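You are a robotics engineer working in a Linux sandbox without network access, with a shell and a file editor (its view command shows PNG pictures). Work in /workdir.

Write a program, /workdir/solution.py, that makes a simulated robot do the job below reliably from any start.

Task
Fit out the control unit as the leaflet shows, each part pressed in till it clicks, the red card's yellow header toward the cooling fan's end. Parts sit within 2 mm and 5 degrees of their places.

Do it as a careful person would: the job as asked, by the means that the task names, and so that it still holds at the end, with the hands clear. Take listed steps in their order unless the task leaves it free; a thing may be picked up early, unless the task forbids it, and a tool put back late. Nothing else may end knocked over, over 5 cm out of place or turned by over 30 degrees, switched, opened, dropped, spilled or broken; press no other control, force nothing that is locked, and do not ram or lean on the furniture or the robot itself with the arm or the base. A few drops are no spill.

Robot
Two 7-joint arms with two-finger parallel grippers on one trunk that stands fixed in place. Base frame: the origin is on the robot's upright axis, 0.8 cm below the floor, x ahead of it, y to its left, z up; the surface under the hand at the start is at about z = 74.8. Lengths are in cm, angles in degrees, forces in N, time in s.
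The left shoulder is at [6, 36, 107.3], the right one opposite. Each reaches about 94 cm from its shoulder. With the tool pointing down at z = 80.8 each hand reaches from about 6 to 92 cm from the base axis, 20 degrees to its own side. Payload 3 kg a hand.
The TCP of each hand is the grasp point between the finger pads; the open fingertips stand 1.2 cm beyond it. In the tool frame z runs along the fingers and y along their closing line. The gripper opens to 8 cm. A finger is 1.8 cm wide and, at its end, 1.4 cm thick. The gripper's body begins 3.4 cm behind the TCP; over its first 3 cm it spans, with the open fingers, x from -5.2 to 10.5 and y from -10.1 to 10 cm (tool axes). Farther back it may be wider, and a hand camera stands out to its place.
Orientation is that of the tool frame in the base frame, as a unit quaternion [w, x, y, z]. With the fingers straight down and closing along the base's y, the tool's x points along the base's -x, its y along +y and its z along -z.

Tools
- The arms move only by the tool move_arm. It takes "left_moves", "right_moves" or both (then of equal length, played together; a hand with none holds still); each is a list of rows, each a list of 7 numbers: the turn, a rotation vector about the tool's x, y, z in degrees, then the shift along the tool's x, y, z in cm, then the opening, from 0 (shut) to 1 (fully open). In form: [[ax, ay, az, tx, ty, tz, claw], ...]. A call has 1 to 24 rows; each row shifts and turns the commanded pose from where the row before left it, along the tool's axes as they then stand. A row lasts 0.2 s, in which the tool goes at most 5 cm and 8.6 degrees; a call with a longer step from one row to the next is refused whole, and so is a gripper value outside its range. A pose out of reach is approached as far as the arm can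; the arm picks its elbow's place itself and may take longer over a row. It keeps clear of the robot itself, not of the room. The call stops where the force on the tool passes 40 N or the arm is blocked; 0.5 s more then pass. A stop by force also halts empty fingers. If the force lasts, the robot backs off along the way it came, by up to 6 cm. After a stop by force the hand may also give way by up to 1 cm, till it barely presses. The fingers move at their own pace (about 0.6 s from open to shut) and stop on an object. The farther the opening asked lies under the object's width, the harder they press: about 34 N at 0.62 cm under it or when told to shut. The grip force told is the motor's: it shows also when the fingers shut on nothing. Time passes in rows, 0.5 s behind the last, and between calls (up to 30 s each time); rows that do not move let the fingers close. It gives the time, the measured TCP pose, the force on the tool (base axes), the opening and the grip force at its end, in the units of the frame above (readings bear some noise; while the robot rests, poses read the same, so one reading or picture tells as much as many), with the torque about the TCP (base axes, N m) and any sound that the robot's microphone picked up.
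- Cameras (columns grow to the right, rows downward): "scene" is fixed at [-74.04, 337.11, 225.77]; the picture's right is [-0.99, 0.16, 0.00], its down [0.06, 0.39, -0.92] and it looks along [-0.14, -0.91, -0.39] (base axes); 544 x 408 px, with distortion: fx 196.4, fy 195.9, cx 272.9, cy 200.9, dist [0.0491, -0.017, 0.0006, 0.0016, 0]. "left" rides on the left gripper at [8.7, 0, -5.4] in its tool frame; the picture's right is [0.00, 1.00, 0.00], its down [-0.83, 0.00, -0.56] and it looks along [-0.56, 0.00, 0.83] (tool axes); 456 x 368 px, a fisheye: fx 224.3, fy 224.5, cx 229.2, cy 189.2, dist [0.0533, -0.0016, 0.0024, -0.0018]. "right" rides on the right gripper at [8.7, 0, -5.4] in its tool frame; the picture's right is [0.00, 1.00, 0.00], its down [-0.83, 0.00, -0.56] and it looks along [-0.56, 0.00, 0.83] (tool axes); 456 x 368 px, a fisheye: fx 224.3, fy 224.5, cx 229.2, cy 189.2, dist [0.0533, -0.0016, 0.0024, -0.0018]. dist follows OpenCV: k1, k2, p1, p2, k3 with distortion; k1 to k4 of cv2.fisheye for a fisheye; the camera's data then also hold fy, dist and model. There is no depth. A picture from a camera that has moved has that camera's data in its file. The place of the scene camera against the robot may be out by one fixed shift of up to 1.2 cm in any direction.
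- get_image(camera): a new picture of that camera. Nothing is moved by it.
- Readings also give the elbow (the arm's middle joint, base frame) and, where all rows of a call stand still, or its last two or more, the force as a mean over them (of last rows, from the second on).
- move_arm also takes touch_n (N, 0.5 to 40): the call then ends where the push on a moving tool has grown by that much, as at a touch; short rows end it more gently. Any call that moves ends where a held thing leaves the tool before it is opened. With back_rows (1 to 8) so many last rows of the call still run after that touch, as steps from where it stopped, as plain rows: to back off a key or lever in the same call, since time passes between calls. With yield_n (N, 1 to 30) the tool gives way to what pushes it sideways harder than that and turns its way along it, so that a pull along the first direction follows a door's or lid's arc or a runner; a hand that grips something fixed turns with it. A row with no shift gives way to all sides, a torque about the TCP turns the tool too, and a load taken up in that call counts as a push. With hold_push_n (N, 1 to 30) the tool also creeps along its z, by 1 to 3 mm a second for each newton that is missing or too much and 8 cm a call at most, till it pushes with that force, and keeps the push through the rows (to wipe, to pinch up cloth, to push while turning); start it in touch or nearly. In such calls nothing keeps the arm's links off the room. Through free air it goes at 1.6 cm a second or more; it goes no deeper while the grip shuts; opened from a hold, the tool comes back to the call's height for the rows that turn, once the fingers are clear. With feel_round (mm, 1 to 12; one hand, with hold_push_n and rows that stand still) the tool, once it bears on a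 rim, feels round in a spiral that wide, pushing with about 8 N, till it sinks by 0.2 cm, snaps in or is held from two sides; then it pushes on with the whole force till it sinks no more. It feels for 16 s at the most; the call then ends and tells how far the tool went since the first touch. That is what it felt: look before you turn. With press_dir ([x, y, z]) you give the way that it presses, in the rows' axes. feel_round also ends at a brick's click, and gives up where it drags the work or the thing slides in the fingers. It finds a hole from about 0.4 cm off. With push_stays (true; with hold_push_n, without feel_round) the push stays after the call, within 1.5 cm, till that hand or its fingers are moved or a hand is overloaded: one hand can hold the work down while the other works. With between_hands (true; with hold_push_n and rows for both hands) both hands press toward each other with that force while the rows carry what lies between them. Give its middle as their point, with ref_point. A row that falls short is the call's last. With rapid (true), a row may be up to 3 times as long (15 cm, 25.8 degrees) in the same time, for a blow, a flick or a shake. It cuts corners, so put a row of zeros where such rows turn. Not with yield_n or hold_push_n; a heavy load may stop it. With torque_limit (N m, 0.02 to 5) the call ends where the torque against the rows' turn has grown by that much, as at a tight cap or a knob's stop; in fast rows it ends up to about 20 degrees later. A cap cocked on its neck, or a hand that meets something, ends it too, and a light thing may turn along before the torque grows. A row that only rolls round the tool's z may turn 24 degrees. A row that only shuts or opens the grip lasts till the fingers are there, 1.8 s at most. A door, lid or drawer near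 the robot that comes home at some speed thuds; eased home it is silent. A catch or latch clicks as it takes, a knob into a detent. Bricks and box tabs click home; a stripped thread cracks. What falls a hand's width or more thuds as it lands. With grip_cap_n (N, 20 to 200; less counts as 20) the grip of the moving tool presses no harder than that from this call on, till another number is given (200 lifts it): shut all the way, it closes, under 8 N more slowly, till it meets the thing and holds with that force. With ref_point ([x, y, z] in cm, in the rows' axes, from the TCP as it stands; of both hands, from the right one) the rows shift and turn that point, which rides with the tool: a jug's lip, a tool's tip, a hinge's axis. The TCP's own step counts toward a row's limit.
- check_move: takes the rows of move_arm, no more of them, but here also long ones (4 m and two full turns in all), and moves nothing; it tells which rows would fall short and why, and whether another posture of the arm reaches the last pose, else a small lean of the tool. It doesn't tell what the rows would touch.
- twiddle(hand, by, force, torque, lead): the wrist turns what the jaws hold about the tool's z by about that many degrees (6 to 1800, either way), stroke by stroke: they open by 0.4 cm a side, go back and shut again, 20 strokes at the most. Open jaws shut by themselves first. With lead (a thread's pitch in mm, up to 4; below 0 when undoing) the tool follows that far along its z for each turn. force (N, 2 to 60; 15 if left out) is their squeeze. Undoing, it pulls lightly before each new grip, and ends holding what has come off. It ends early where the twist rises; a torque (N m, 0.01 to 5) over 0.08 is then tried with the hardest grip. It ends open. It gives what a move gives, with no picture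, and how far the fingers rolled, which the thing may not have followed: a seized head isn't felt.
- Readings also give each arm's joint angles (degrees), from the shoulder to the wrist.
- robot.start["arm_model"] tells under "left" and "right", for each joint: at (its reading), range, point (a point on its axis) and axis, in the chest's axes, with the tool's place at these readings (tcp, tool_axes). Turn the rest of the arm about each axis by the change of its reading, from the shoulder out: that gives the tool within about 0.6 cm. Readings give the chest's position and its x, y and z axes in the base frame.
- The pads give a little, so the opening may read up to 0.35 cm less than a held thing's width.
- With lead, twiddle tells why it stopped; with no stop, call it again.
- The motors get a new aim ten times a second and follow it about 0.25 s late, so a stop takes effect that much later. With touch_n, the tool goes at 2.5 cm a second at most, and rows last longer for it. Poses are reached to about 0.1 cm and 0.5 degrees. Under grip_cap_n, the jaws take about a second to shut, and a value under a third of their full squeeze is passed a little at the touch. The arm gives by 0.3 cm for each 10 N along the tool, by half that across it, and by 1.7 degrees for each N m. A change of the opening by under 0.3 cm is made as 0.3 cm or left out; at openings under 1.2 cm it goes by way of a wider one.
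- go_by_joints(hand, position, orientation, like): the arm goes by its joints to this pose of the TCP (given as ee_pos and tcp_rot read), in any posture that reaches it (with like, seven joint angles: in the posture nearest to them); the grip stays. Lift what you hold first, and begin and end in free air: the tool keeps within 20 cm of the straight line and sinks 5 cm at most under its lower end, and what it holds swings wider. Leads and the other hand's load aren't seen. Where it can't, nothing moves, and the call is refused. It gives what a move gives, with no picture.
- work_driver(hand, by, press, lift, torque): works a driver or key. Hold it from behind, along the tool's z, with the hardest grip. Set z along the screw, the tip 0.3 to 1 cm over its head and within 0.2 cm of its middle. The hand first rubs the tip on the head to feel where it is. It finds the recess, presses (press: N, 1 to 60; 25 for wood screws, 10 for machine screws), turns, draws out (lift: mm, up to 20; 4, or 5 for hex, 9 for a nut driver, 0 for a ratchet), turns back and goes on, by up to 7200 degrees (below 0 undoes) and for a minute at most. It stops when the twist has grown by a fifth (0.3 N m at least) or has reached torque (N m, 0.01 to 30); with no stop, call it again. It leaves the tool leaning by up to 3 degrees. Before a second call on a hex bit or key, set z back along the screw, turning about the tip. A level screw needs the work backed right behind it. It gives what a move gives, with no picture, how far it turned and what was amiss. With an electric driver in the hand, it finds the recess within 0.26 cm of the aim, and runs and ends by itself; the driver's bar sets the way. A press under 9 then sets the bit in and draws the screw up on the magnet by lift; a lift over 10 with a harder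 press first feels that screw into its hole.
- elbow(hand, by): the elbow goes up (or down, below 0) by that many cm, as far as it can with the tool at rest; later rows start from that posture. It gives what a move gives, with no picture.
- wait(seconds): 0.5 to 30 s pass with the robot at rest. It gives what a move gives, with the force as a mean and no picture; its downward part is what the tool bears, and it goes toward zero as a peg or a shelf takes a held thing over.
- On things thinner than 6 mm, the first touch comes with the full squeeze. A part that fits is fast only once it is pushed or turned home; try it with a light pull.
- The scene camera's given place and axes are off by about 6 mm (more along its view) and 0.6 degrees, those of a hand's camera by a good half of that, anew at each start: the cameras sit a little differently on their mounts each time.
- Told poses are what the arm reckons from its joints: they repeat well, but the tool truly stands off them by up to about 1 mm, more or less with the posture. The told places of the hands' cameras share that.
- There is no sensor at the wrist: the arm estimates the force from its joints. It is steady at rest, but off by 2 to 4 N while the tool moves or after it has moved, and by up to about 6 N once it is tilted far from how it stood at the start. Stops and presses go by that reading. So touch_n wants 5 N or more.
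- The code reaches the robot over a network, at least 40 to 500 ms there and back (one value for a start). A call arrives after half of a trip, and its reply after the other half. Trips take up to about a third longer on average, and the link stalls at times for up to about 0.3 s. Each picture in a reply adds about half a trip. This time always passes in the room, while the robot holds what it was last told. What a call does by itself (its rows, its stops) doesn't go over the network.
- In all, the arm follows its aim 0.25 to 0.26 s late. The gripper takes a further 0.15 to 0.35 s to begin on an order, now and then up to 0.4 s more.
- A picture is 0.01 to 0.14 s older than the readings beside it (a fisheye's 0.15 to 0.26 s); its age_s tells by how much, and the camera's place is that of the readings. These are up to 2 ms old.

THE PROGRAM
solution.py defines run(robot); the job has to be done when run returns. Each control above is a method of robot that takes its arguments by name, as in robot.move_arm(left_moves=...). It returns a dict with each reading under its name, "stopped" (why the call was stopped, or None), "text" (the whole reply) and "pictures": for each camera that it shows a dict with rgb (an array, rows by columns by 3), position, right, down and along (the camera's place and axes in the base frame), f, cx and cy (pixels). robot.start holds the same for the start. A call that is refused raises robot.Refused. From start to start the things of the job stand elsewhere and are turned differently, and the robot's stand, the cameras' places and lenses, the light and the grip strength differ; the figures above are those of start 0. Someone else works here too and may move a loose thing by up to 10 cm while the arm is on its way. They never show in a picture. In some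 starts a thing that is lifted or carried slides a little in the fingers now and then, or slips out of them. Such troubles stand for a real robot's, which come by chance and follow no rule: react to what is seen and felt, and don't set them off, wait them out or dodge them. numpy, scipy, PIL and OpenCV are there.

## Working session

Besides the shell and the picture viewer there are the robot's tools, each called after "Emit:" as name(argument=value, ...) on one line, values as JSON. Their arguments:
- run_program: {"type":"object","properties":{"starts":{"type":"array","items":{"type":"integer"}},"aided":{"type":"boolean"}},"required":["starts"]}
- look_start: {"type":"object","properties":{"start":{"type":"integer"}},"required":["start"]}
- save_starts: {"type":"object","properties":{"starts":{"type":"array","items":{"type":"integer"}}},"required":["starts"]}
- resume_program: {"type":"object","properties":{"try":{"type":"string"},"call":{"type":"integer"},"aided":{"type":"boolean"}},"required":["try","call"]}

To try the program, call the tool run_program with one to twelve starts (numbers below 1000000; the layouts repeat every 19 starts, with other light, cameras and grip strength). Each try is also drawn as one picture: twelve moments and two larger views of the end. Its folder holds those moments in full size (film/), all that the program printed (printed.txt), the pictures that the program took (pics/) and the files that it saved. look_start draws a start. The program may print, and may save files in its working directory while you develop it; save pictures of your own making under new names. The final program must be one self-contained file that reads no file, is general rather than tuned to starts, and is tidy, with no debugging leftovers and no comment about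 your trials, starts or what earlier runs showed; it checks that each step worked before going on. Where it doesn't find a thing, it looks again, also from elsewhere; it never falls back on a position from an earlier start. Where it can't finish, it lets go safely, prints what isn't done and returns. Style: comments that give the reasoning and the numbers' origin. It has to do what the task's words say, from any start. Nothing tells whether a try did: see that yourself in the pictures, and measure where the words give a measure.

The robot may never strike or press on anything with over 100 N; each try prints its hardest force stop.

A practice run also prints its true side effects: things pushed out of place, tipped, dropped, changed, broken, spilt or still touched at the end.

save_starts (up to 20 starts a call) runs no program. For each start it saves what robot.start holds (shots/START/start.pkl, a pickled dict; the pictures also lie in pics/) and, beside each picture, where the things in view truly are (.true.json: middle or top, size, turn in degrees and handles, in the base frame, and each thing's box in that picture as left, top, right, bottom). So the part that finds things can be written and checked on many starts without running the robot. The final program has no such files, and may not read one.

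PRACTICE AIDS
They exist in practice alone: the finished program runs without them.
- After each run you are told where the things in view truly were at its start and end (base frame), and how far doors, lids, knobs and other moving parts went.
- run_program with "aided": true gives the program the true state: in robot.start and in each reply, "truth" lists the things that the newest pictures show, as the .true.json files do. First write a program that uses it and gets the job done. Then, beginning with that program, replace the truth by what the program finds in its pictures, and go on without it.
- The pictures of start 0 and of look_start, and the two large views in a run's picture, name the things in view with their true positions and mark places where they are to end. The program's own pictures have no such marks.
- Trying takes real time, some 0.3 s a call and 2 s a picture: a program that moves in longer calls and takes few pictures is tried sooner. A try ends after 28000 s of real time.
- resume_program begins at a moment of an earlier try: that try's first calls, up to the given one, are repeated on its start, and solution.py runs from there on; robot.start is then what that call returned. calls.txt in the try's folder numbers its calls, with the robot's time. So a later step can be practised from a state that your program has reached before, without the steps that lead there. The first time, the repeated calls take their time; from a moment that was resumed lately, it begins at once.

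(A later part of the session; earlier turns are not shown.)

```bash
cd /workdir && cat src/77_* src/80_*
```

```text
# ------------------------------------------------------- finding a fallen part
# A fallen part may lie aslant, on the board or against something of its own colour, where its outline does not
# stand free. It is where all pictures show its colour and no known thing accounts for that.

def presence(scene, kind, views, points):
    """For each point of a lattice: 1 if all pictures put an unknown thing of the part's colour there, below 0 if not."""
    family = kind.outlined[0].family
    hole = 3.6 if kind is CARD else 1.6 if kind is FAN else 0.6  # the can, the hub, print and wire entries
    shown = []
    for view in views:
        size = hole * view.focal[0] / np.linalg.norm(points.mean((0, 1, 2)) - view.eye)
        image = cv2.morphologyEx(view.likeness("bright green" if kind.ways else family), cv2.MORPH_CLOSE, disc(size))
        shown.append(np.clip((view.sample(image, view.pixels(points)) - 0.35) / 0.2, -1, 1))
    likely = (np.sum(np.array(shown) > 0, 0) >= 2) & (points[..., 2] > scene.height) & (scene.top[cells_of(points)] > 0)
    known, alike = scene.unit_boxes() + scene.clutter + scene.loose_boxes(parts_only=True), scene.coloured(family).grown(0.12)
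    votes, inner = np.full(likely.shape, -0.5), cv2.erode(scene.top, disc(3))
    for chunk in np.array_split(np.argwhere(likely), 1 + likely.sum() // 4000):
        cells = tuple(chunk.T)
        here, total = points[cells], 0
        for view, vote in zip(views, (s[cells] for s in shown)):
            behind = view.on_level(view.pixels(here), scene.height)
            explained = (inner[cells_of(behind)] == 0) | alike.hide(view.eye, behind)
            total += view.sees(here, known) * np.where(vote > 0, vote * ~explained, 2 * vote)
        votes[cells] = np.where(known.contain(here), -0.3, np.maximum(total / len(views), -0.5))
    return votes


def fill_in(kind, scale, points, votes):
    """Poses of a part that cover as many votes as they can, the best first: random ones, improved step by step."""
    solid, cell = kind.outlined[0], points[1, 0, 0, 0] - points[0, 0, 0, 0]
    inner = lattice(0, (0.85,) * 3, 0.425).reshape(-1, 3)
    inner = scale * (inner[np.hypot(*inner.T[:2]) < (1 if kind is PILLAR else 2)] * solid.size / 2 + solid.middle)

    def score(poses):
        spots = inner @ poses[:, :3, :3].transpose(0, 2, 1) + poses[:, None, :3, 3]
        return map_coordinates(votes, np.moveaxis(spots - points[0, 0, 0], -1, 0) / cell, order=1, cval=-0.5).mean(1)

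    faces = [np.eye(4)] if kind is CARD else [np.eye(4), turn(X * 90), turn(Y * 90)]
    middle = np.average(points.reshape(-1, 3), 0, np.maximum(gaussian_filter(votes, 1), 1e-3).ravel() ** 4)
    poses = np.array([shift(middle) @ turn(RANDOM.normal(0, 15, 3)) @ turn(Z * yaw) @ face for face in faces for yaw in range(0, 360, 8)])
    scores = score(poses)
    for size in np.geomspace(1, 0.1, 120):
        steps = RANDOM.normal(0, size, (len(poses), 6)) * (0.3, 0.3, 0.3, 9, 9, 9)
        trials = poses.copy()
        trials[:, :3, 3] += steps[:, :3]
        trials[:, :3, :3] = Rotation.from_rotvec(steps[:, 3:], degrees=True).as_matrix() @ poses[:, :3, :3]
        tried = score(trials)
        poses[tried > scores], scores = trials[tried > scores], np.maximum(tried, scores)
    return poses[np.argsort(-scores)]


def identify(body, kind, spot):
    """The part of this kind that lies, in any way, at this spot; None if pictures from all round do not bear that out."""
    scene = body.scene
    views = look_round(body, kind, spot, 5)
    reach = max(kind.outlined[0].size) + 1
    points = lattice(spot, (reach, reach, 0.7 * reach), reach / 24)
    scene.things = [t for t in scene.things if t.kind or not t.boxes.grown(0.5).at(t.pose).contain(spot[None])[0]]
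    poses = fill_in(kind, scene.scale, points, presence(scene, kind, views, points))
    leeway = leeway_along(np.eye(3), (0.3,) * 3, (10,) * 3)
    pose, agreed = max((fit_pose(views, kind.outlined, scene.scale, pose, leeway, (4, 3, 2), scene.obstacles())
                        for pose in poses[:24:2]), key=lambda fit: fit[1])
    if kind is PILLAR:  # of all its turns about its axis, the one in which the usual grasps come from above
        pose = frame(Z + 0.01 * X, pose[:3, 2], pose[:3, 3])
    print("   located", np.round(pose[:3, 3], 2), np.round(pose[2, :3], 2), round(agreed, 2))  # DEV
    return Thing(kind, pose, boxes_of(kind.solids, scene.scale), {kind: 0.0}, views) if agreed > 0.4 else None


def locate(body, kind, centre, views, ruled_out):
    """Find a part of this kind in these pictures from all round a place. Spots that prove wrong are ruled out."""
    scene = body.scene
    points = lattice((*centre[:2], scene.height + 4), (20, 20, 3.8), 0.4)
    votes = gaussian_filter(presence(scene, kind, views, points), 0.7)
    votes *= np.interp(points[..., 2] - scene.height, (3, 8), (1, 0.5))  # it seldom stays on top of something
    for _ in range(2):
        for wrong in ruled_out:
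            votes[np.linalg.norm(points - wrong, axis=-1) < 2.5] *= 0.3
        spot = points[np.unravel_index(votes.argmax(), votes.shape)]
        print("   locate", kind.name, np.round(spot, 1), round(votes.max(), 2))  # DEV
        if votes.max() < 0.1:
            break
        if thing := identify(body, kind, spot):
            scene.things.append(thing)
            return thing
        ruled_out.append(spot)
    raise Trouble(f"no {kind.name} is in sight")


# ------------------------------------------------------------------- planning

PLAY, TIGHT_PLAY = 0.6, 0.3  # between each finger and a part that it passes
RUN_UP = 11  # the hands meet and part along their fingers, from beyond each other's bulk
PAD_POINTS = np.array(list(itertools.product(np.linspace(-PAD, PAD, 9), [0], np.linspace(-0.4, FINGERTIP, 9))))
AXES = [sign * axis for axis in (X, Y, Z) for sign in (1, -1)]
SQUARE_TURNS = [frame(x, z) for x, z in itertools.product(AXES, AXES) if x @ z == 0]


@dataclass(eq=False)
class Grasp:
    pose: np.ndarray  # of the tool, in the part's frame
    width: float
    cost: float = 0.0

    def hand(self, play=PLAY):
        return padded_hand(self.width + 2 * play)


@dataclass(eq=False)
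class Hold:
    """An arm that has a part in a grasp, with the part in a certain pose."""
    arm: Arm
    grasp: Grasp
    part: np.ndarray
    play: float = PLAY
    cost: float = 0.0

    @property
    def tool(self):
        return self.part @ self.grasp.pose


@dataclass
class Route:
    first: Hold
    last: Hold
    meeting: np.ndarray  # the part's pose as it passes from hand to hand; None if one hand keeps it
    cost: float
    to_seat: bool = False


def grasps_of(kind, scale):
    """The ways to take a part between the pads, from any side, straight or leaning about the closing line.

    From the top the pads go as far down as the socket allows. From elsewhere they leave that much
    of the top free for the other hand, and stop 0.2 cm short of the far face, which lies on the bench.
    """
    half, hold = scale * np.array(kind.size) / 2, scale * kind.hold
    below_top = np.clip(half[2] - hold - 0.3, 0.9 - half[2], 0.85)
    grasps = []
    for square, lean in itertools.product(SQUARE_TURNS, (0, 15, -15, 30, -30, 43)):
        across, closing, approach = square[:3, :3].T
        if kind is CARD and (approach[2] >= 0 or not closing[1]):
            continue
        pose = square @ turn(Y * lean)
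        pad = place(pose, PAD_POINTS)
        depth = hold - half[2] if approach[2] < 0 else below_top if approach[2] else min(half @ abs(approach) - 0.2, 0.85)
        origin = approach * (depth - (pad @ approach).max())
        if across[2]:
            origin += Z * (below_top - pad[:, 2].max())
        else:  # the middle of what the pads cover lies on the part's axis, so that a push does not tip it
            origin -= across * (pad[(pad + origin) @ approach > -half @ abs(approach)] @ across).mean()
        middle, width = span_of(kind, scale, closing)
        grasps.append(Grasp(shift(origin + middle * closing) @ pose, width, (abs(lean) / 20) ** 1.5 + 2 * abs(closing[2])))
    return grasps


def span_of(kind, scale, closing):
    """The middle and the width of what the pads meet when they close along this line."""
    ends = np.vstack([solid.vertices(scale) for solid in kind.solids[:1 if kind is CARD else None]]) @ closing
    return (ends.max() + ends.min()) / 2, np.ptp(ends)


def squared(kind, closing):
    """The line of a part along which the pads come to bear when they close roughly along this one."""
    return max([*AXES, unit(closing * (1, 1, 0))] if kind is PILLAR else AXES, key=lambda axis: closing @ axis)


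def turned_square(kind, pose, axis):
    """A part's pose, turned as little as can be till it could bear on a plane that is square to this axis."""
    line = axis @ pose[:3, :3]
    return pose @ turn(Rotation.align_vectors([line], [squared(kind, line)])[0].as_rotvec(degrees=True))


def covered(kind, scale, pose):
    """The points of the pads that bear on a part, with the tool in this pose of the part's frame."""
    pad = place(pose, PAD_POINTS)
    return pad[(abs(pad) < scale * np.array(kind.size) / 2).all(1)]


def makeshift_grasp(thing, scale, numbers):
    """A grasp from above that may be askew, shallow and off the middle, by five numbers from -1 to 1; None if it would not hold."""
    yaw, roll, lean, aside, depth = numbers * (200, 25, 45, 1, 1)
    kind, half = thing.kind, scale * np.array(thing.kind.size) / 2
    pose = inverse(thing.pose) @ turn(Z * yaw) @ TOOL_DOWN @ turn((roll, lean, 0))
    across, closing, approach = pose[:3, :3].T
    square = squared(kind, closing)
    skew = np.degrees(np.arccos(min(square @ closing, 1)))
    if skew > 38 or (kind is CARD and not square[1]):
        return None
    middle, width = span_of(kind, scale, closing)
    least = 0.15 if kind is PILLAR else 0.5 - half @ abs(approach)  # a round thing has to be held past its middle
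    pose[:3, 3] = (middle * closing + aside * (half @ abs(across)) * across
                   + (np.interp(depth, (-1, 1), (least, 0.5)) - FINGERTIP) * approach)
    share = len(covered(kind, scale, pose)) / len(PAD_POINTS)
    cost = (skew / 12) ** 2 + abs(lean) / 30 + 10 * max(0.45 - share, 0) + 2 * aside ** 2
    return Grasp(pose, width, cost) if share > 0.15 else None


def tightness(gap):
    """A cost for passing an obstacle so closely; the fingers stray by about 0.2 cm on their way."""
    return 3 * max(0.6 - gap, 0) + 30 * max(0.3 - gap, 0)


def free_spots(body, thing, ends):
    """Places on the bench with much room round them that both hands reach, on the way between these ends; the best first."""
    scene = body.scene
    spots = np.array([shift(x, y, scene.height) for x, y in WAYPOINTS])
    room = np.minimum(Boxes([np.eye(4)], [(0.1, 0.1, 6)]).at(spots).gap(scene.obstacles(but=thing), 8), scene.inset(WAYPOINTS))
    stretch = np.max([np.linalg.norm(WAYPOINTS - arm.shoulder[:2], axis=1) for arm in body.arms], 0) - REACH
    hazard = sum(np.minimum(scene.safest_ways(np.vstack([end[:2], WAYPOINTS]))[0][1:], 1000) for end in ends)
    chosen = []
    for i in np.argsort(0.03 * hazard + 0.3 * np.maximum(stretch + 8, 0) - room):
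        if room[i] > 3 and len(chosen) < 7 and all(distance(spots[i], spot)[0] > 6 for spot in chosen):
            chosen.append(spots[i])
    return chosen


class Planner:
    """Finds a way for one part from where it is, on the bench or in this arm's hand, toward its seat."""

    def __init__(self, body, thing, seat=None, arm=None):
        self.body, self.scene, self.thing, self.seat, self.arm = body, body.scene, thing, seat, arm
        self.pose = arm.pose @ thing.pose if arm else thing.pose
        self.grasps = grasps_of(thing.kind, self.scene.scale)
        self.obstacles = self.scene.obstacles(but=thing)

    @cached_property
    def spots(self):
        return free_spots(self.body, self.thing, [self.pose[:3, 3]] + ([self.seat_poses()[0, :3, 3]] if self.seat else []))

    def holds(self, grasps, poses, costs=0.0):
        """Each way to hold the part in one of these poses, with the hand coming straight from above."""
        found = []
        for grasp, (pose, cost) in itertools.product(grasps, zip(poses, np.broadcast_to(costs, len(poses)))):
            tool = pose @ grasp.pose
            for play in (PLAY, TIGHT_PLAY) if tool[2, 2] < -0.7 else ():
                hand = grasp.hand(play)
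                hover = self.body.stand_off(hand + self.thing.boxes.at(inverse(grasp.pose)), tool)
                gaps = hand.at(np.linspace(tool, hover, 5)).gap(self.obstacles, 1.0)
                gap = min(gaps.min(), gaps[-1] - 0.3, hand[6:].at(tool).lowest() - self.scene.height)
                if min(gap, hand.at(tool).lowest() - self.scene.height) > 0.03:
                    tight = tightness(gap) + 8 * (PLAY - play)
                    found.append((Hold(None, grasp, pose, play, cost + grasp.cost + tight), tool, hover))
                    break
        holds = []
        for arm in self.body.arms if found else ():
            strains = arm.kinematics.solve(np.array([f[1:] for f in found]).reshape(-1, 4, 4))[1].reshape(-1, 2).max(1)
            holds += [replace(hold, arm=arm, cost=hold.cost + s) for (hold, _, _), s in zip(found, strains) if np.isfinite(s)]
        return holds

    def makeshift_grasps(self):
        """Grasps for where the proper ones have no room or reach: random ones, the best of which are varied again and again."""
        def fault(grasp):
            hand = grasp.hand(TIGHT_PLAY).at(self.pose @ grasp.pose)
            gap = min(hand.gap(self.obstacles, 1.0), hand[6:].lowest() - self.scene.height)
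            return grasp.cost + tightness(gap) + 100 * max(self.scene.height + 0.1 - hand.lowest(), 0)

        numbers = RANDOM.uniform(-1, 1, (3000, 5))
        for spread in 0.8 ** np.arange(8):
            trials = [(grasp, row) for row in numbers if (grasp := makeshift_grasp(self.thing, self.scene.scale, row))]
            tools = np.array([self.pose @ grasp.pose for grasp, _ in trials])
            strains = np.min([arm.kinematics.solve(tools)[1] for arm in self.body.arms], 0)
            grasps, best = zip(*(trials[i] for i in np.argsort(strains + [fault(grasp) for grasp, _ in trials])[:25]))
            varied = np.repeat(best, 12, 0) + RANDOM.normal(0, spread, (12 * len(best), 5)) * (0.03, 0.15, 0.1, 0.3, 0.3)
            numbers = np.vstack([best, np.clip(varied, -1, 1)])
        return grasps

    def seat_poses(self):
        return self.scene.board @ seated_pose(self.seat, self.scene.scale) @ np.array(symmetries(self.seat.kind))

    def bench_poses(self, turns, over=0.2):
        """Poses of the part, turned in these ways, so high over the free spots, and their costs: the flatter the better."""
        turns = np.array(turns)
        turns[:, 2, 3] += over - self.thing.boxes.at(turns).lowest()
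        poses = np.array([spot @ t for spot in self.spots for t in turns]).reshape(-1, 4, 4)
        costs = np.add.outer(0.5 * np.arange(len(self.spots)), turns[:, 2, 3] + 3 * (turns[:, 2, 2] < -0.5)).ravel()
        free = self.thing.boxes.at(poses).gap(self.obstacles) > 1.5
        return poses[free], costs[free]

    def can_pass(self, giving, taking):
        """Whether the taking hand can come and the giving hand can leave without touching the other."""
        def along(grasp):
            return grasp.pose @ np.array([shift(0, 0, -back) for back in (0, 0.5, 1, 2, 4, 7)])

        return min(a.hand().at(along(a)).gap((b.hand() + b.hand(0)).at(b.pose), 0.5).min()
                   for a, b in ((giving, taking), (taking, giving))) > 0.02

    def meeting(self, first, last):
        """The best pose for the part to pass from hand to hand, low over a free spot, and its cost.

        The hands lean toward each other by equal amounts, each from its own side.
        """
        giving, taking = first.grasp.pose[:3, 2], last.grasp.pose[:3, 2]
        down = giving + taking if giving @ taking > -0.95 else first.grasp.pose[:3, 0]
        level = frame(-first.arm.sign * Y, -Z) @ inverse(frame(giving - taking, down))
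        ways = list(itertools.product(enumerate(self.spots[:5]), (0, 25, -25, 50, -50), (0, 25, -25, 90, -90, 180)))
        poses = np.array([spot @ turn(Z * heading) @ turn(Y * roll) @ level for (_, spot), heading, roll in ways])
        hands = first.grasp.hand().at(first.grasp.pose) + last.grasp.hand().at(last.grasp.pose)
        poses = self.body.hover(hands + self.thing.boxes, poses)
        cost = np.array([0.5 * rank + abs(heading) / 25 + min(abs(roll), 50) / 25 for (rank, _), heading, roll in ways])
        cost[self.body.clearance(hands, poses, self.obstacles) < ROOM] = np.inf
        for hold, back in itertools.product((first, last), (0, RUN_UP)):
            tools = poses @ hold.grasp.pose @ shift(0, 0, -back)
            cost[tools[:, 2, 2] > 0.1] = np.inf
            if np.isfinite(cost).any():
                cost[np.isfinite(cost)] += hold.arm.kinematics.solve(tools[np.isfinite(cost)])[1] / 2
        return poses[cost.argmin()], cost.min()

    def connect(self, firsts, lasts):
        """The cheapest route from one of the first holds to one of the last, or None."""
        best, meetings = None, {}
        for first, last in sorted(itertools.product(firsts, lasts), key=lambda pair: pair[0].cost + pair[1].cost):
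            meeting, cost = None, first.cost + last.cost
            if best and best.cost <= cost:
                break
            if first.arm is not last.arm and first.grasp is not last.grasp and self.spots:
                pair = first, last.grasp
                if pair not in meetings:
                    meetings[pair] = self.meeting(first, last) if self.can_pass(first.grasp, last.grasp) else (None, np.inf)
                meeting, cost = meetings[pair][0], cost + meetings[pair][1]
            elif first.arm is not last.arm or first.grasp is not last.grasp:
                continue
            if cost < (best.cost if best else np.inf):
                best = Route(first, last, meeting, cost)
        return best

    def can_press(self, grasp):
        """Whether the pads have enough of the part, so near its axis that a push does not tip it."""
        bearing = covered(self.thing.kind, self.scene.scale, grasp.pose)
        return len(bearing) >= 10 and np.linalg.norm(bearing.mean(0)[:2]) < 0.4

    def routes_to_seat(self, firsts):
        """The route to the seat and, for a part that lies, one to stand it up: then any grasp by its top can be had."""
        grasps = self.grasps + [hold.grasp for hold in firsts if self.arm and self.can_press(hold.grasp)]
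        route = self.connect(firsts, self.holds(grasps, self.seat_poses()))
        yield route and replace(route, to_seat=True)
        lying = [hold for hold in firsts if hold.grasp.pose[2, 2] > -0.7]
        if lying:
            yield self.connect(lying, self.holds(self.grasps, *self.bench_poses([np.eye(4), turn(Z * 90)])))

    def routes_aside(self, firsts):
        """Routes that lay the part on a face or, failing that, let it go with the fingertips on the bench."""
        for square, first in itertools.product((True, False), sorted(firsts, key=lambda hold: hold.cost)[:8]):
            pose = TOOL_DOWN @ inverse(first.grasp.pose)
            pose, over = (turned_square(self.thing.kind, pose, Z), 0.2) if square else (pose, 1.5)
            turns = [turn(Z * yaw) @ pose for yaw in range(0, 360, 60)]
            yield self.connect([first], self.holds([first.grasp], *self.bench_poses(turns, over)))

    def routes(self):
        if self.arm:
            firsts = [Hold(self.arm, Grasp(inverse(self.thing.pose), self.arm.opening), self.pose)]
        else:
            firsts = self.holds(self.grasps, [self.pose])
        if self.seat and firsts:
            yield from self.routes_to_seat(firsts)
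        yield from self.routes_aside(firsts)
        if not self.arm:
            yield from self.routes_aside(self.holds(self.makeshift_grasps(), [self.pose]))

    def route(self):
        """The way to the seat; with no seat or no way there, to a free spot, where the part can be taken anew."""
        return next(filter(None, self.routes()), None)
```

```bash
cd /workdir && cat src/85_* src/90_*
```

```text
# ------------------------------------------------------------- handling parts

TOUCH = 8    # N; the force reading is off by up to 4 N in motion
PRESS = 30   # N; push fits take up to 25 N


def close_on(arm, kind, scale, grasp):
    """Shut the fingers; tells whether they hold something as wide as the part. The pads give by up to 0.35 cm."""
    opening = arm.opening
    arm.grip(0)
    if span_of(kind, scale, squared(kind, grasp.pose[:3, 1]))[1] - 0.38 < arm.opening < grasp.width + 0.22:
        return True
    print("   close_on", round(arm.opening, 2), round(grasp.width, 2))  # DEV
    arm.grip(opening)
    return False


def release(arm, play=PLAY):
    arm.grip(arm.opening + 2 * play)
    thing, arm.load = arm.load, None
    return thing


def take_load(scene, arm, thing, pose):
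    """Note that the arm now holds the thing that was in this pose; the pads have centred it and turned it square."""
    pose = turned_square(thing.kind, inverse(arm.pose) @ pose, Y)
    pose[1, 3] = -span_of(thing.kind, scene.scale, pose[1, :3])[0]
    arm.load = replace(thing, pose=pose)


def fit_load(scene, view):
    """See how the held part sits in the fingers; tells whether it has slid. It can only move in the pads' plane."""
    load, bare = view.arm.load, copy(view)
    bare.held = Boxes()

    def fit(start, doubt, reaches):
        leeway = leeway_along(start[:3, :3], (doubt, 0.03, doubt), (0.3, 2, 0.3))
        pose, agreed = fit_pose([bare], load.kind.outlined, scene.scale, view.tool @ start, leeway, reaches)
        return inverse(view.tool) @ pose, agreed

    expected = load.pose
    pose, agreed = fit(expected, 0.1, (4, 3, 2))
    first = agreed  # DEV
    if agreed < 0.75:  # start anew from up to 1.2 cm away, across the camera's line of sight and along it
        sight = unit(expected[:3, 3] - CAMERA[:3, 3])
        starts = [shift(across * np.cross(sight, Y) + along * sight) @ expected
                  for across in np.arange(-1.2, 1.3, 0.3) for along in (-0.7, 0, 0.7)]
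        other, better = max((fit(start, 0.4, (4, 2)) for start in starts), key=lambda result: result[1])
        if better > max(agreed + 0.2, 0.55):
            pose, agreed = other, better
    if agreed > 0.4:
        load.pose = pose
    print("   load", view.arm.side, round(first, 2), round(agreed, 2), np.round(pose[:3, 3] - expected[:3, 3], 2), np.round(difference(np.eye(4), pose @ inverse(expected))[3:], 1))  # DEV
    return distance(expected, load.pose)[0] > 0.25


def pick(body, hold, thing):
    """Take a part up, after a last look at it from right above."""
    scene, arm, grasp, name = body.scene, hold.arm, hold.grasp, thing.kind.name
    body.travel(arm, body.stand_off(grasp.hand(), hold.tool), opening=grasp.width + 2 * hold.play)
    view = arm.look()
    thing.pose, agreed = refit(scene, thing, [view] + thing.views * (thing.kind is CARD), (5, 3, 2))
    print("   pick", arm.side, round(agreed, 2), np.round(difference(hold.part, thing.pose), 2), round(hold.cost, 1))  # DEV
    if agreed < 0.35 or (distance(hold.part, thing.pose) > (0.7, 10)).any():
        raise Trouble(f"the {name} is no longer where it was")
    goal = thing.pose @ grasp.pose
    above = body.stand_off(grasp.hand(), goal)
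    arm.move(above)
    touched = not arm.move(goal, step=0.5, touch_n=TOUCH) and distance(arm.pose, goal)[0] > 0.5
    if touched or not close_on(arm, thing.kind, scene.scale, grasp):
        arm.move(above, step=2.5)
        raise Trouble(f"the hand touched something on its way down to the {name}" if touched else f"the fingers missed the {name}")
    scene.things.remove(thing)
    take_load(scene, arm, thing, thing.pose)
    body.rise(arm)
    fit_load(scene, arm.look())


def hand_over(body, route):
    """Pass the part to the other hand."""
    giver, taker, grasp = route.first.arm, route.last.arm, route.last.grasp
    kind = giver.load.kind
    body.travel(giver, route.meeting @ route.first.grasp.pose)
    goal = giver.pose @ giver.load.pose @ grasp.pose
    body.travel(taker, goal @ shift(0, 0, -RUN_UP), meeting=True, opening=grasp.width + 2 * PLAY)
    taken = (taker.move(goal @ shift(0, 0, -3), step=3) and taker.move(goal, step=0.5, touch_n=TOUCH)
             and close_on(taker, kind, body.scene.scale, grasp))
    if taken:
        part = giver.pose @ giver.load.pose
        take_load(body.scene, taker, release(giver), part)
    leaver = giver if taken else taker
    leaver.move(leaver.aim @ shift(0, 0, -RUN_UP), step=3)
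    body.park(leaver)
    if not taken:
        raise Trouble(f"the {taker.side} hand could not take the {kind.name} over")


def put_down(body, hold):
    """Set the part down on a free spot, after a look that it is still free."""
    scene, arm = body.scene, hold.arm
    body.travel(arm, body.hover(arm.boxes(), hold.tool))
    view = arm.look()
    if fit_load(scene, view):
        return
    reach = max(arm.load.kind.outlined[0].size) / 2 + 1.5
    spot = shift(*hold.part[:2, 3], scene.height)
    points = place(spot, [(*(r * bearing), 0) for bearing in BEARINGS for r in (reach / 3, 2 * reach / 3, reach)])
    if (view.sample(view.likeness("bench"), view.pixels(points))[view.sees(points)] < 0.2).sum() > 6:
        scene.things.append(Thing(None, spot, Boxes([np.eye(4)], [(reach, reach, 6)]), {}))
        return
    if arm.move(raised(hold.tool, 1.0), step=0.5, touch_n=TOUCH):
        arm.move(raised(arm.aim, scene.height - arm.boxes().at(arm.aim).lowest() - 0.6), step=0.12, touch_n=5)
    pose = arm.pose @ arm.load.pose
    scene.things.append(replace(release(arm, hold.play), pose=pose))
    body.rise(arm)


def sight_board(scene, view):
    """The board's pose as this picture shows it. What is off in this arm's posture is off alike for its tool."""
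    board, agreed = fit_pose([view], LANDMARKS, scene.scale, scene.board, leeway_along(np.eye(3), (0.5, 0.5, 0.1), (0, 0, 1)),
                             (5, 3, 2), scene.fitted_boxes().at(scene.board))
    print("   board", round(agreed, 2), np.round(difference(scene.board, board), 2))  # DEV
    if agreed < 0.5:
        raise Trouble("the board is no longer where it was")
    scene.board = raised(board, scene.board[2, 3] - board[2, 3])
    return board


def press_in(arm, home, entry):
    """Lower the part to its seat and press it home; tells whether it clicked there."""
    def height():
        return arm.pose[2, 3] - home[2, 3]

    def press(**options):
        arm.stay(4, hold_push_n=PRESS, press_dir=(-arm.aim[2, :3]).tolist(), **options)
        print("   press", options, round(height(), 2), arm.link.clicks - clicks, np.round(difference(home, arm.pose)[:2], 2), arm.reading("ft_force"))  # DEV

    clicks = arm.link.clicks
    if not arm.move(raised(home, entry + 0.7), step=0.5, touch_n=TOUCH):
        return False
    arm.move(raised(home, -0.5), step=0.15, touch_n=6)
    print("   touch", round(height(), 2), arm.link.clicks - clicks, np.round(difference(home, arm.pose), 2))  # DEV
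    if arm.link.clicks == clicks and height() < 0.55 * entry:  # it has gone in and rests on the catch
        press()
    if arm.link.clicks == clicks and height() < entry + 0.4:
        press(feel_round=4)
    if arm.link.clicks == clicks and height() < 0.55 * entry:
        press()
    return arm.link.clicks > clicks


def insert(body, hold, seat):
    """Line the part up with its seat by sight and press it in, unless it has slid so that the plan is void."""
    scene, arm = body.scene, hold.arm
    on_board = inverse(scene.board) @ hold.part
    body.travel(arm, body.hover(arm.boxes(), hold.tool))
    for _ in range(2):
        view = arm.look()
        if fit_load(scene, view):
            return
        home = sight_board(scene, view) @ on_board @ inverse(arm.load.pose)
        arm.move(body.hover(arm.boxes(), home))
        if press_in(arm, home, scene.scale * seat.entry):
            release(arm, hold.play)
            scene.fitted.append(seat)
            body.rise(arm)
            return
        body.rise(arm)
    raise Trouble(f"the {seat.kind.name} did not click in")


# -------------------------------------------------------------------- the job

class Job:
    """Takes each part to its seat, one step at a time, and starts afresh from any step that goes wrong."""

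    def __init__(self, robot):
        self.scene = Scene()
        self.body = Body(robot, self.scene)
        self.surveys = self.searches = 0
        self.tried = []      # where the present part was looked at
        self.ruled_out = []  # where it seemed to be, but was not
        self.fell = None     # where it last slipped

    def holder(self):
        """The arm that has a part in its fingers, if any."""
        for arm in self.body.arms:
            arm.check_load()
        return next((arm for arm in self.body.arms if arm.load), None)

    def tries(self, thing):
        return sum(np.linalg.norm(thing.pose[:2, 3] - spot) < 2 for spot in self.tried)

    def find(self, kind):
        """A part of this kind, examined, or None. Of several, those not tried yet come first, then the likeliest."""
        def doubt(thing):
            at_edge = self.scene.inset([thing.pose[:3, 3]])[0] < 1.5  # it may be a bit of the floor
            return thing.misfits[kind] + at_edge + self.tries(thing)

        for _ in range(4):
            candidates = [thing for thing in self.scene.things if thing.kind is kind and self.tries(thing) < 3]
            if not candidates:
                break
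            likeliest = min(candidates, key=doubt)
            self.tried.append(likeliest.pose[:2, 3])
            thing = examine(self.body, likeliest)
            if thing:
                return thing
        return None

    def carry_on(self, arm, seat=None):
        """Bring the part in this hand a step nearer to its seat or, without one, to a free spot on the bench."""
        route = Planner(self.body, arm.load, seat, arm).route()
        if not route:
            raise Trouble(f"there is nowhere to put the {arm.load.kind.name}")
        print("   route", route.first.arm.side, route.last.arm.side, route.to_seat, round(route.cost, 1), self.body.link.reply["time"])  # DEV
        if route.meeting is not None:
            hand_over(self.body, route)
        elif route.to_seat:
            insert(self.body, route.last, seat)
        else:
            put_down(self.body, route.last)
            self.tried = []

    def empty_hands(self):
        for _ in range(6):
            if not self.holder():
                return
            self.carry_on(self.holder())
        raise Trouble("no spot on the bench is free")

    def take_up(self, thing, seat=None):
        """Pick a part up for its seat or else move it to a free spot; tells whether a hand could get at it."""
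        route = thing and Planner(self.body, thing, seat).route()
        if route:
            pick(self.body, route.first, thing)
            if not route.to_seat and route.meeting is None:
                self.empty_hands()
        return bool(route)

    def fetch(self, thing, seat=None):
        """Take a part up or, if it is hemmed in, move a neighbour of it away."""
        if not self.take_up(thing, seat):
            near = {t: distance(t.pose, thing.pose)[0] for t in self.scene.things if t.kind and t is not thing}
            if not any(self.take_up(examine(self.body, t)) for t in sorted(near, key=near.get) if near[t] < 8):
                raise Trouble(f"no hand can get at the {thing.kind.name}")

    def clear_round(self, seat):
        """Move the parts away that lie so near the board that no hand could take them properly once this seat is filled."""
        scene = self.scene
        # The margin covers the error of a place that was only seen from afar.
        added = boxes_of(seat.kind.solids, scene.scale).at(scene.board @ seated_pose(seat, scene.scale)).grown(0.4)
        wanted = [s.kind for s in SEATS if s not in scene.fitted and s != seat]

        def hemmed_in(thing):
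            planner = Planner(self.body, thing)
            planner.obstacles += added
            poses = [thing.pose] if thing.views else lookalike_poses(thing.kind, thing.pose)
            return not all(planner.holds(planner.grasps, [pose]) for pose in poses)

        for thing in [t for t in scene.things if t.kind in wanted and t.boxes.at(t.pose).gap(added, 12) < 12 and hemmed_in(t)]:
            thing = examine(self.body, thing)
            if thing and hemmed_in(thing):
                self.take_up(thing)

    def retrieve(self, kind):
        """Look for a part that has just fallen. Unless it lies in the open, bring it there."""
        centre = np.r_[self.fell[:2], self.scene.height + 2]
        known = [thing.pose for thing in self.scene.things if thing.kind is kind]
        views = look_round(self.body, kind, centre, 4, far=True)
        self.scene.note(views)
        if not any(t.kind is kind and all(distance(t.pose, pose)[0] > 1.5 for pose in known) for t in self.scene.things):
            self.fetch(locate(self.body, kind, centre, views, self.ruled_out))

    def search(self, kind):
        """Look for a part that cannot be had in the usual way, each time round another likely place."""
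        scene = self.scene
        places = [self.fell] if self.fell is not None else []
        places += [t.pose[:3, 3] for t in scene.things if t.kind in (kind, None) and kind in t.misfits]
        places += list(place(scene.board, [(-10, 0, 0), (10, 0, 0)]))
        centre = np.r_[places[self.searches % len(places)][:2], scene.height + 2]
        self.searches += 1
        views = look_round(self.body, kind, centre, 4, far=True)
        scene.things = [thing for thing in scene.things if thing.kind is not kind]
        self.fetch(locate(self.body, kind, centre, views, self.ruled_out))

    def take_stock(self):
        """Put down what is held and look the whole bench over, each time from other places."""
        self.empty_hands()
        self.surveys += 1
        survey(self.body, (-4, 0, 4)[self.surveys % 3])

    def advance(self, seat):
        """Take steps toward filling this seat till it is filled or something goes wrong."""
        surveys = self.surveys
        for _ in range(12):
            if seat in self.scene.fitted:
                return
            if self.holder():
                self.carry_on(self.holder(), seat)
            elif thing := self.find(seat.kind):
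                self.fetch(thing, seat if thing.top_known else None)
            elif surveys == self.surveys:
                self.take_stock()
            else:
                self.search(seat.kind)

    def fill(self, seat):
        """Get a part into this seat; tells whether that was done."""
        self.tried, self.ruled_out, self.fell, self.searches = [], [], None, 0
        recover = None if self.scene.calibrated else self.take_stock
        for attempt in range(10):
            try:
                if recover:
                    recover()
                if attempt < 4:  # after that, the part that is due matters more
                    self.clear_round(seat)
                self.advance(seat)
            except Slip as slip:
                print(f"Looking for it: {slip}.")
                self.fell, recover = slip.point, partial(self.retrieve, slip.kind)
            except Trouble as trouble:
                print(f"Looking again: {trouble}.")
                recover = self.take_stock
            if seat in self.scene.fitted:
                return True
        return False

    def finish(self):
        """Let go safely and take the hands away."""
        for step in (self.empty_hands, *(partial(self.body.park, arm) for arm in self.body.arms)):
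            try:
                step()
            except Trouble as trouble:
                print(f"At the end: {trouble}.")


def run(robot):
    job = Job(robot)
    for seat in SEATS:
        if not job.fill(seat):
            break
        print(f"The {seat.kind.name} is in.")
    job.finish()
    missing = [seat.kind.name for seat in SEATS if seat not in job.scene.fitted]
    print("Not fitted: " + ", ".join(missing) if missing else "All parts are fitted.")
```

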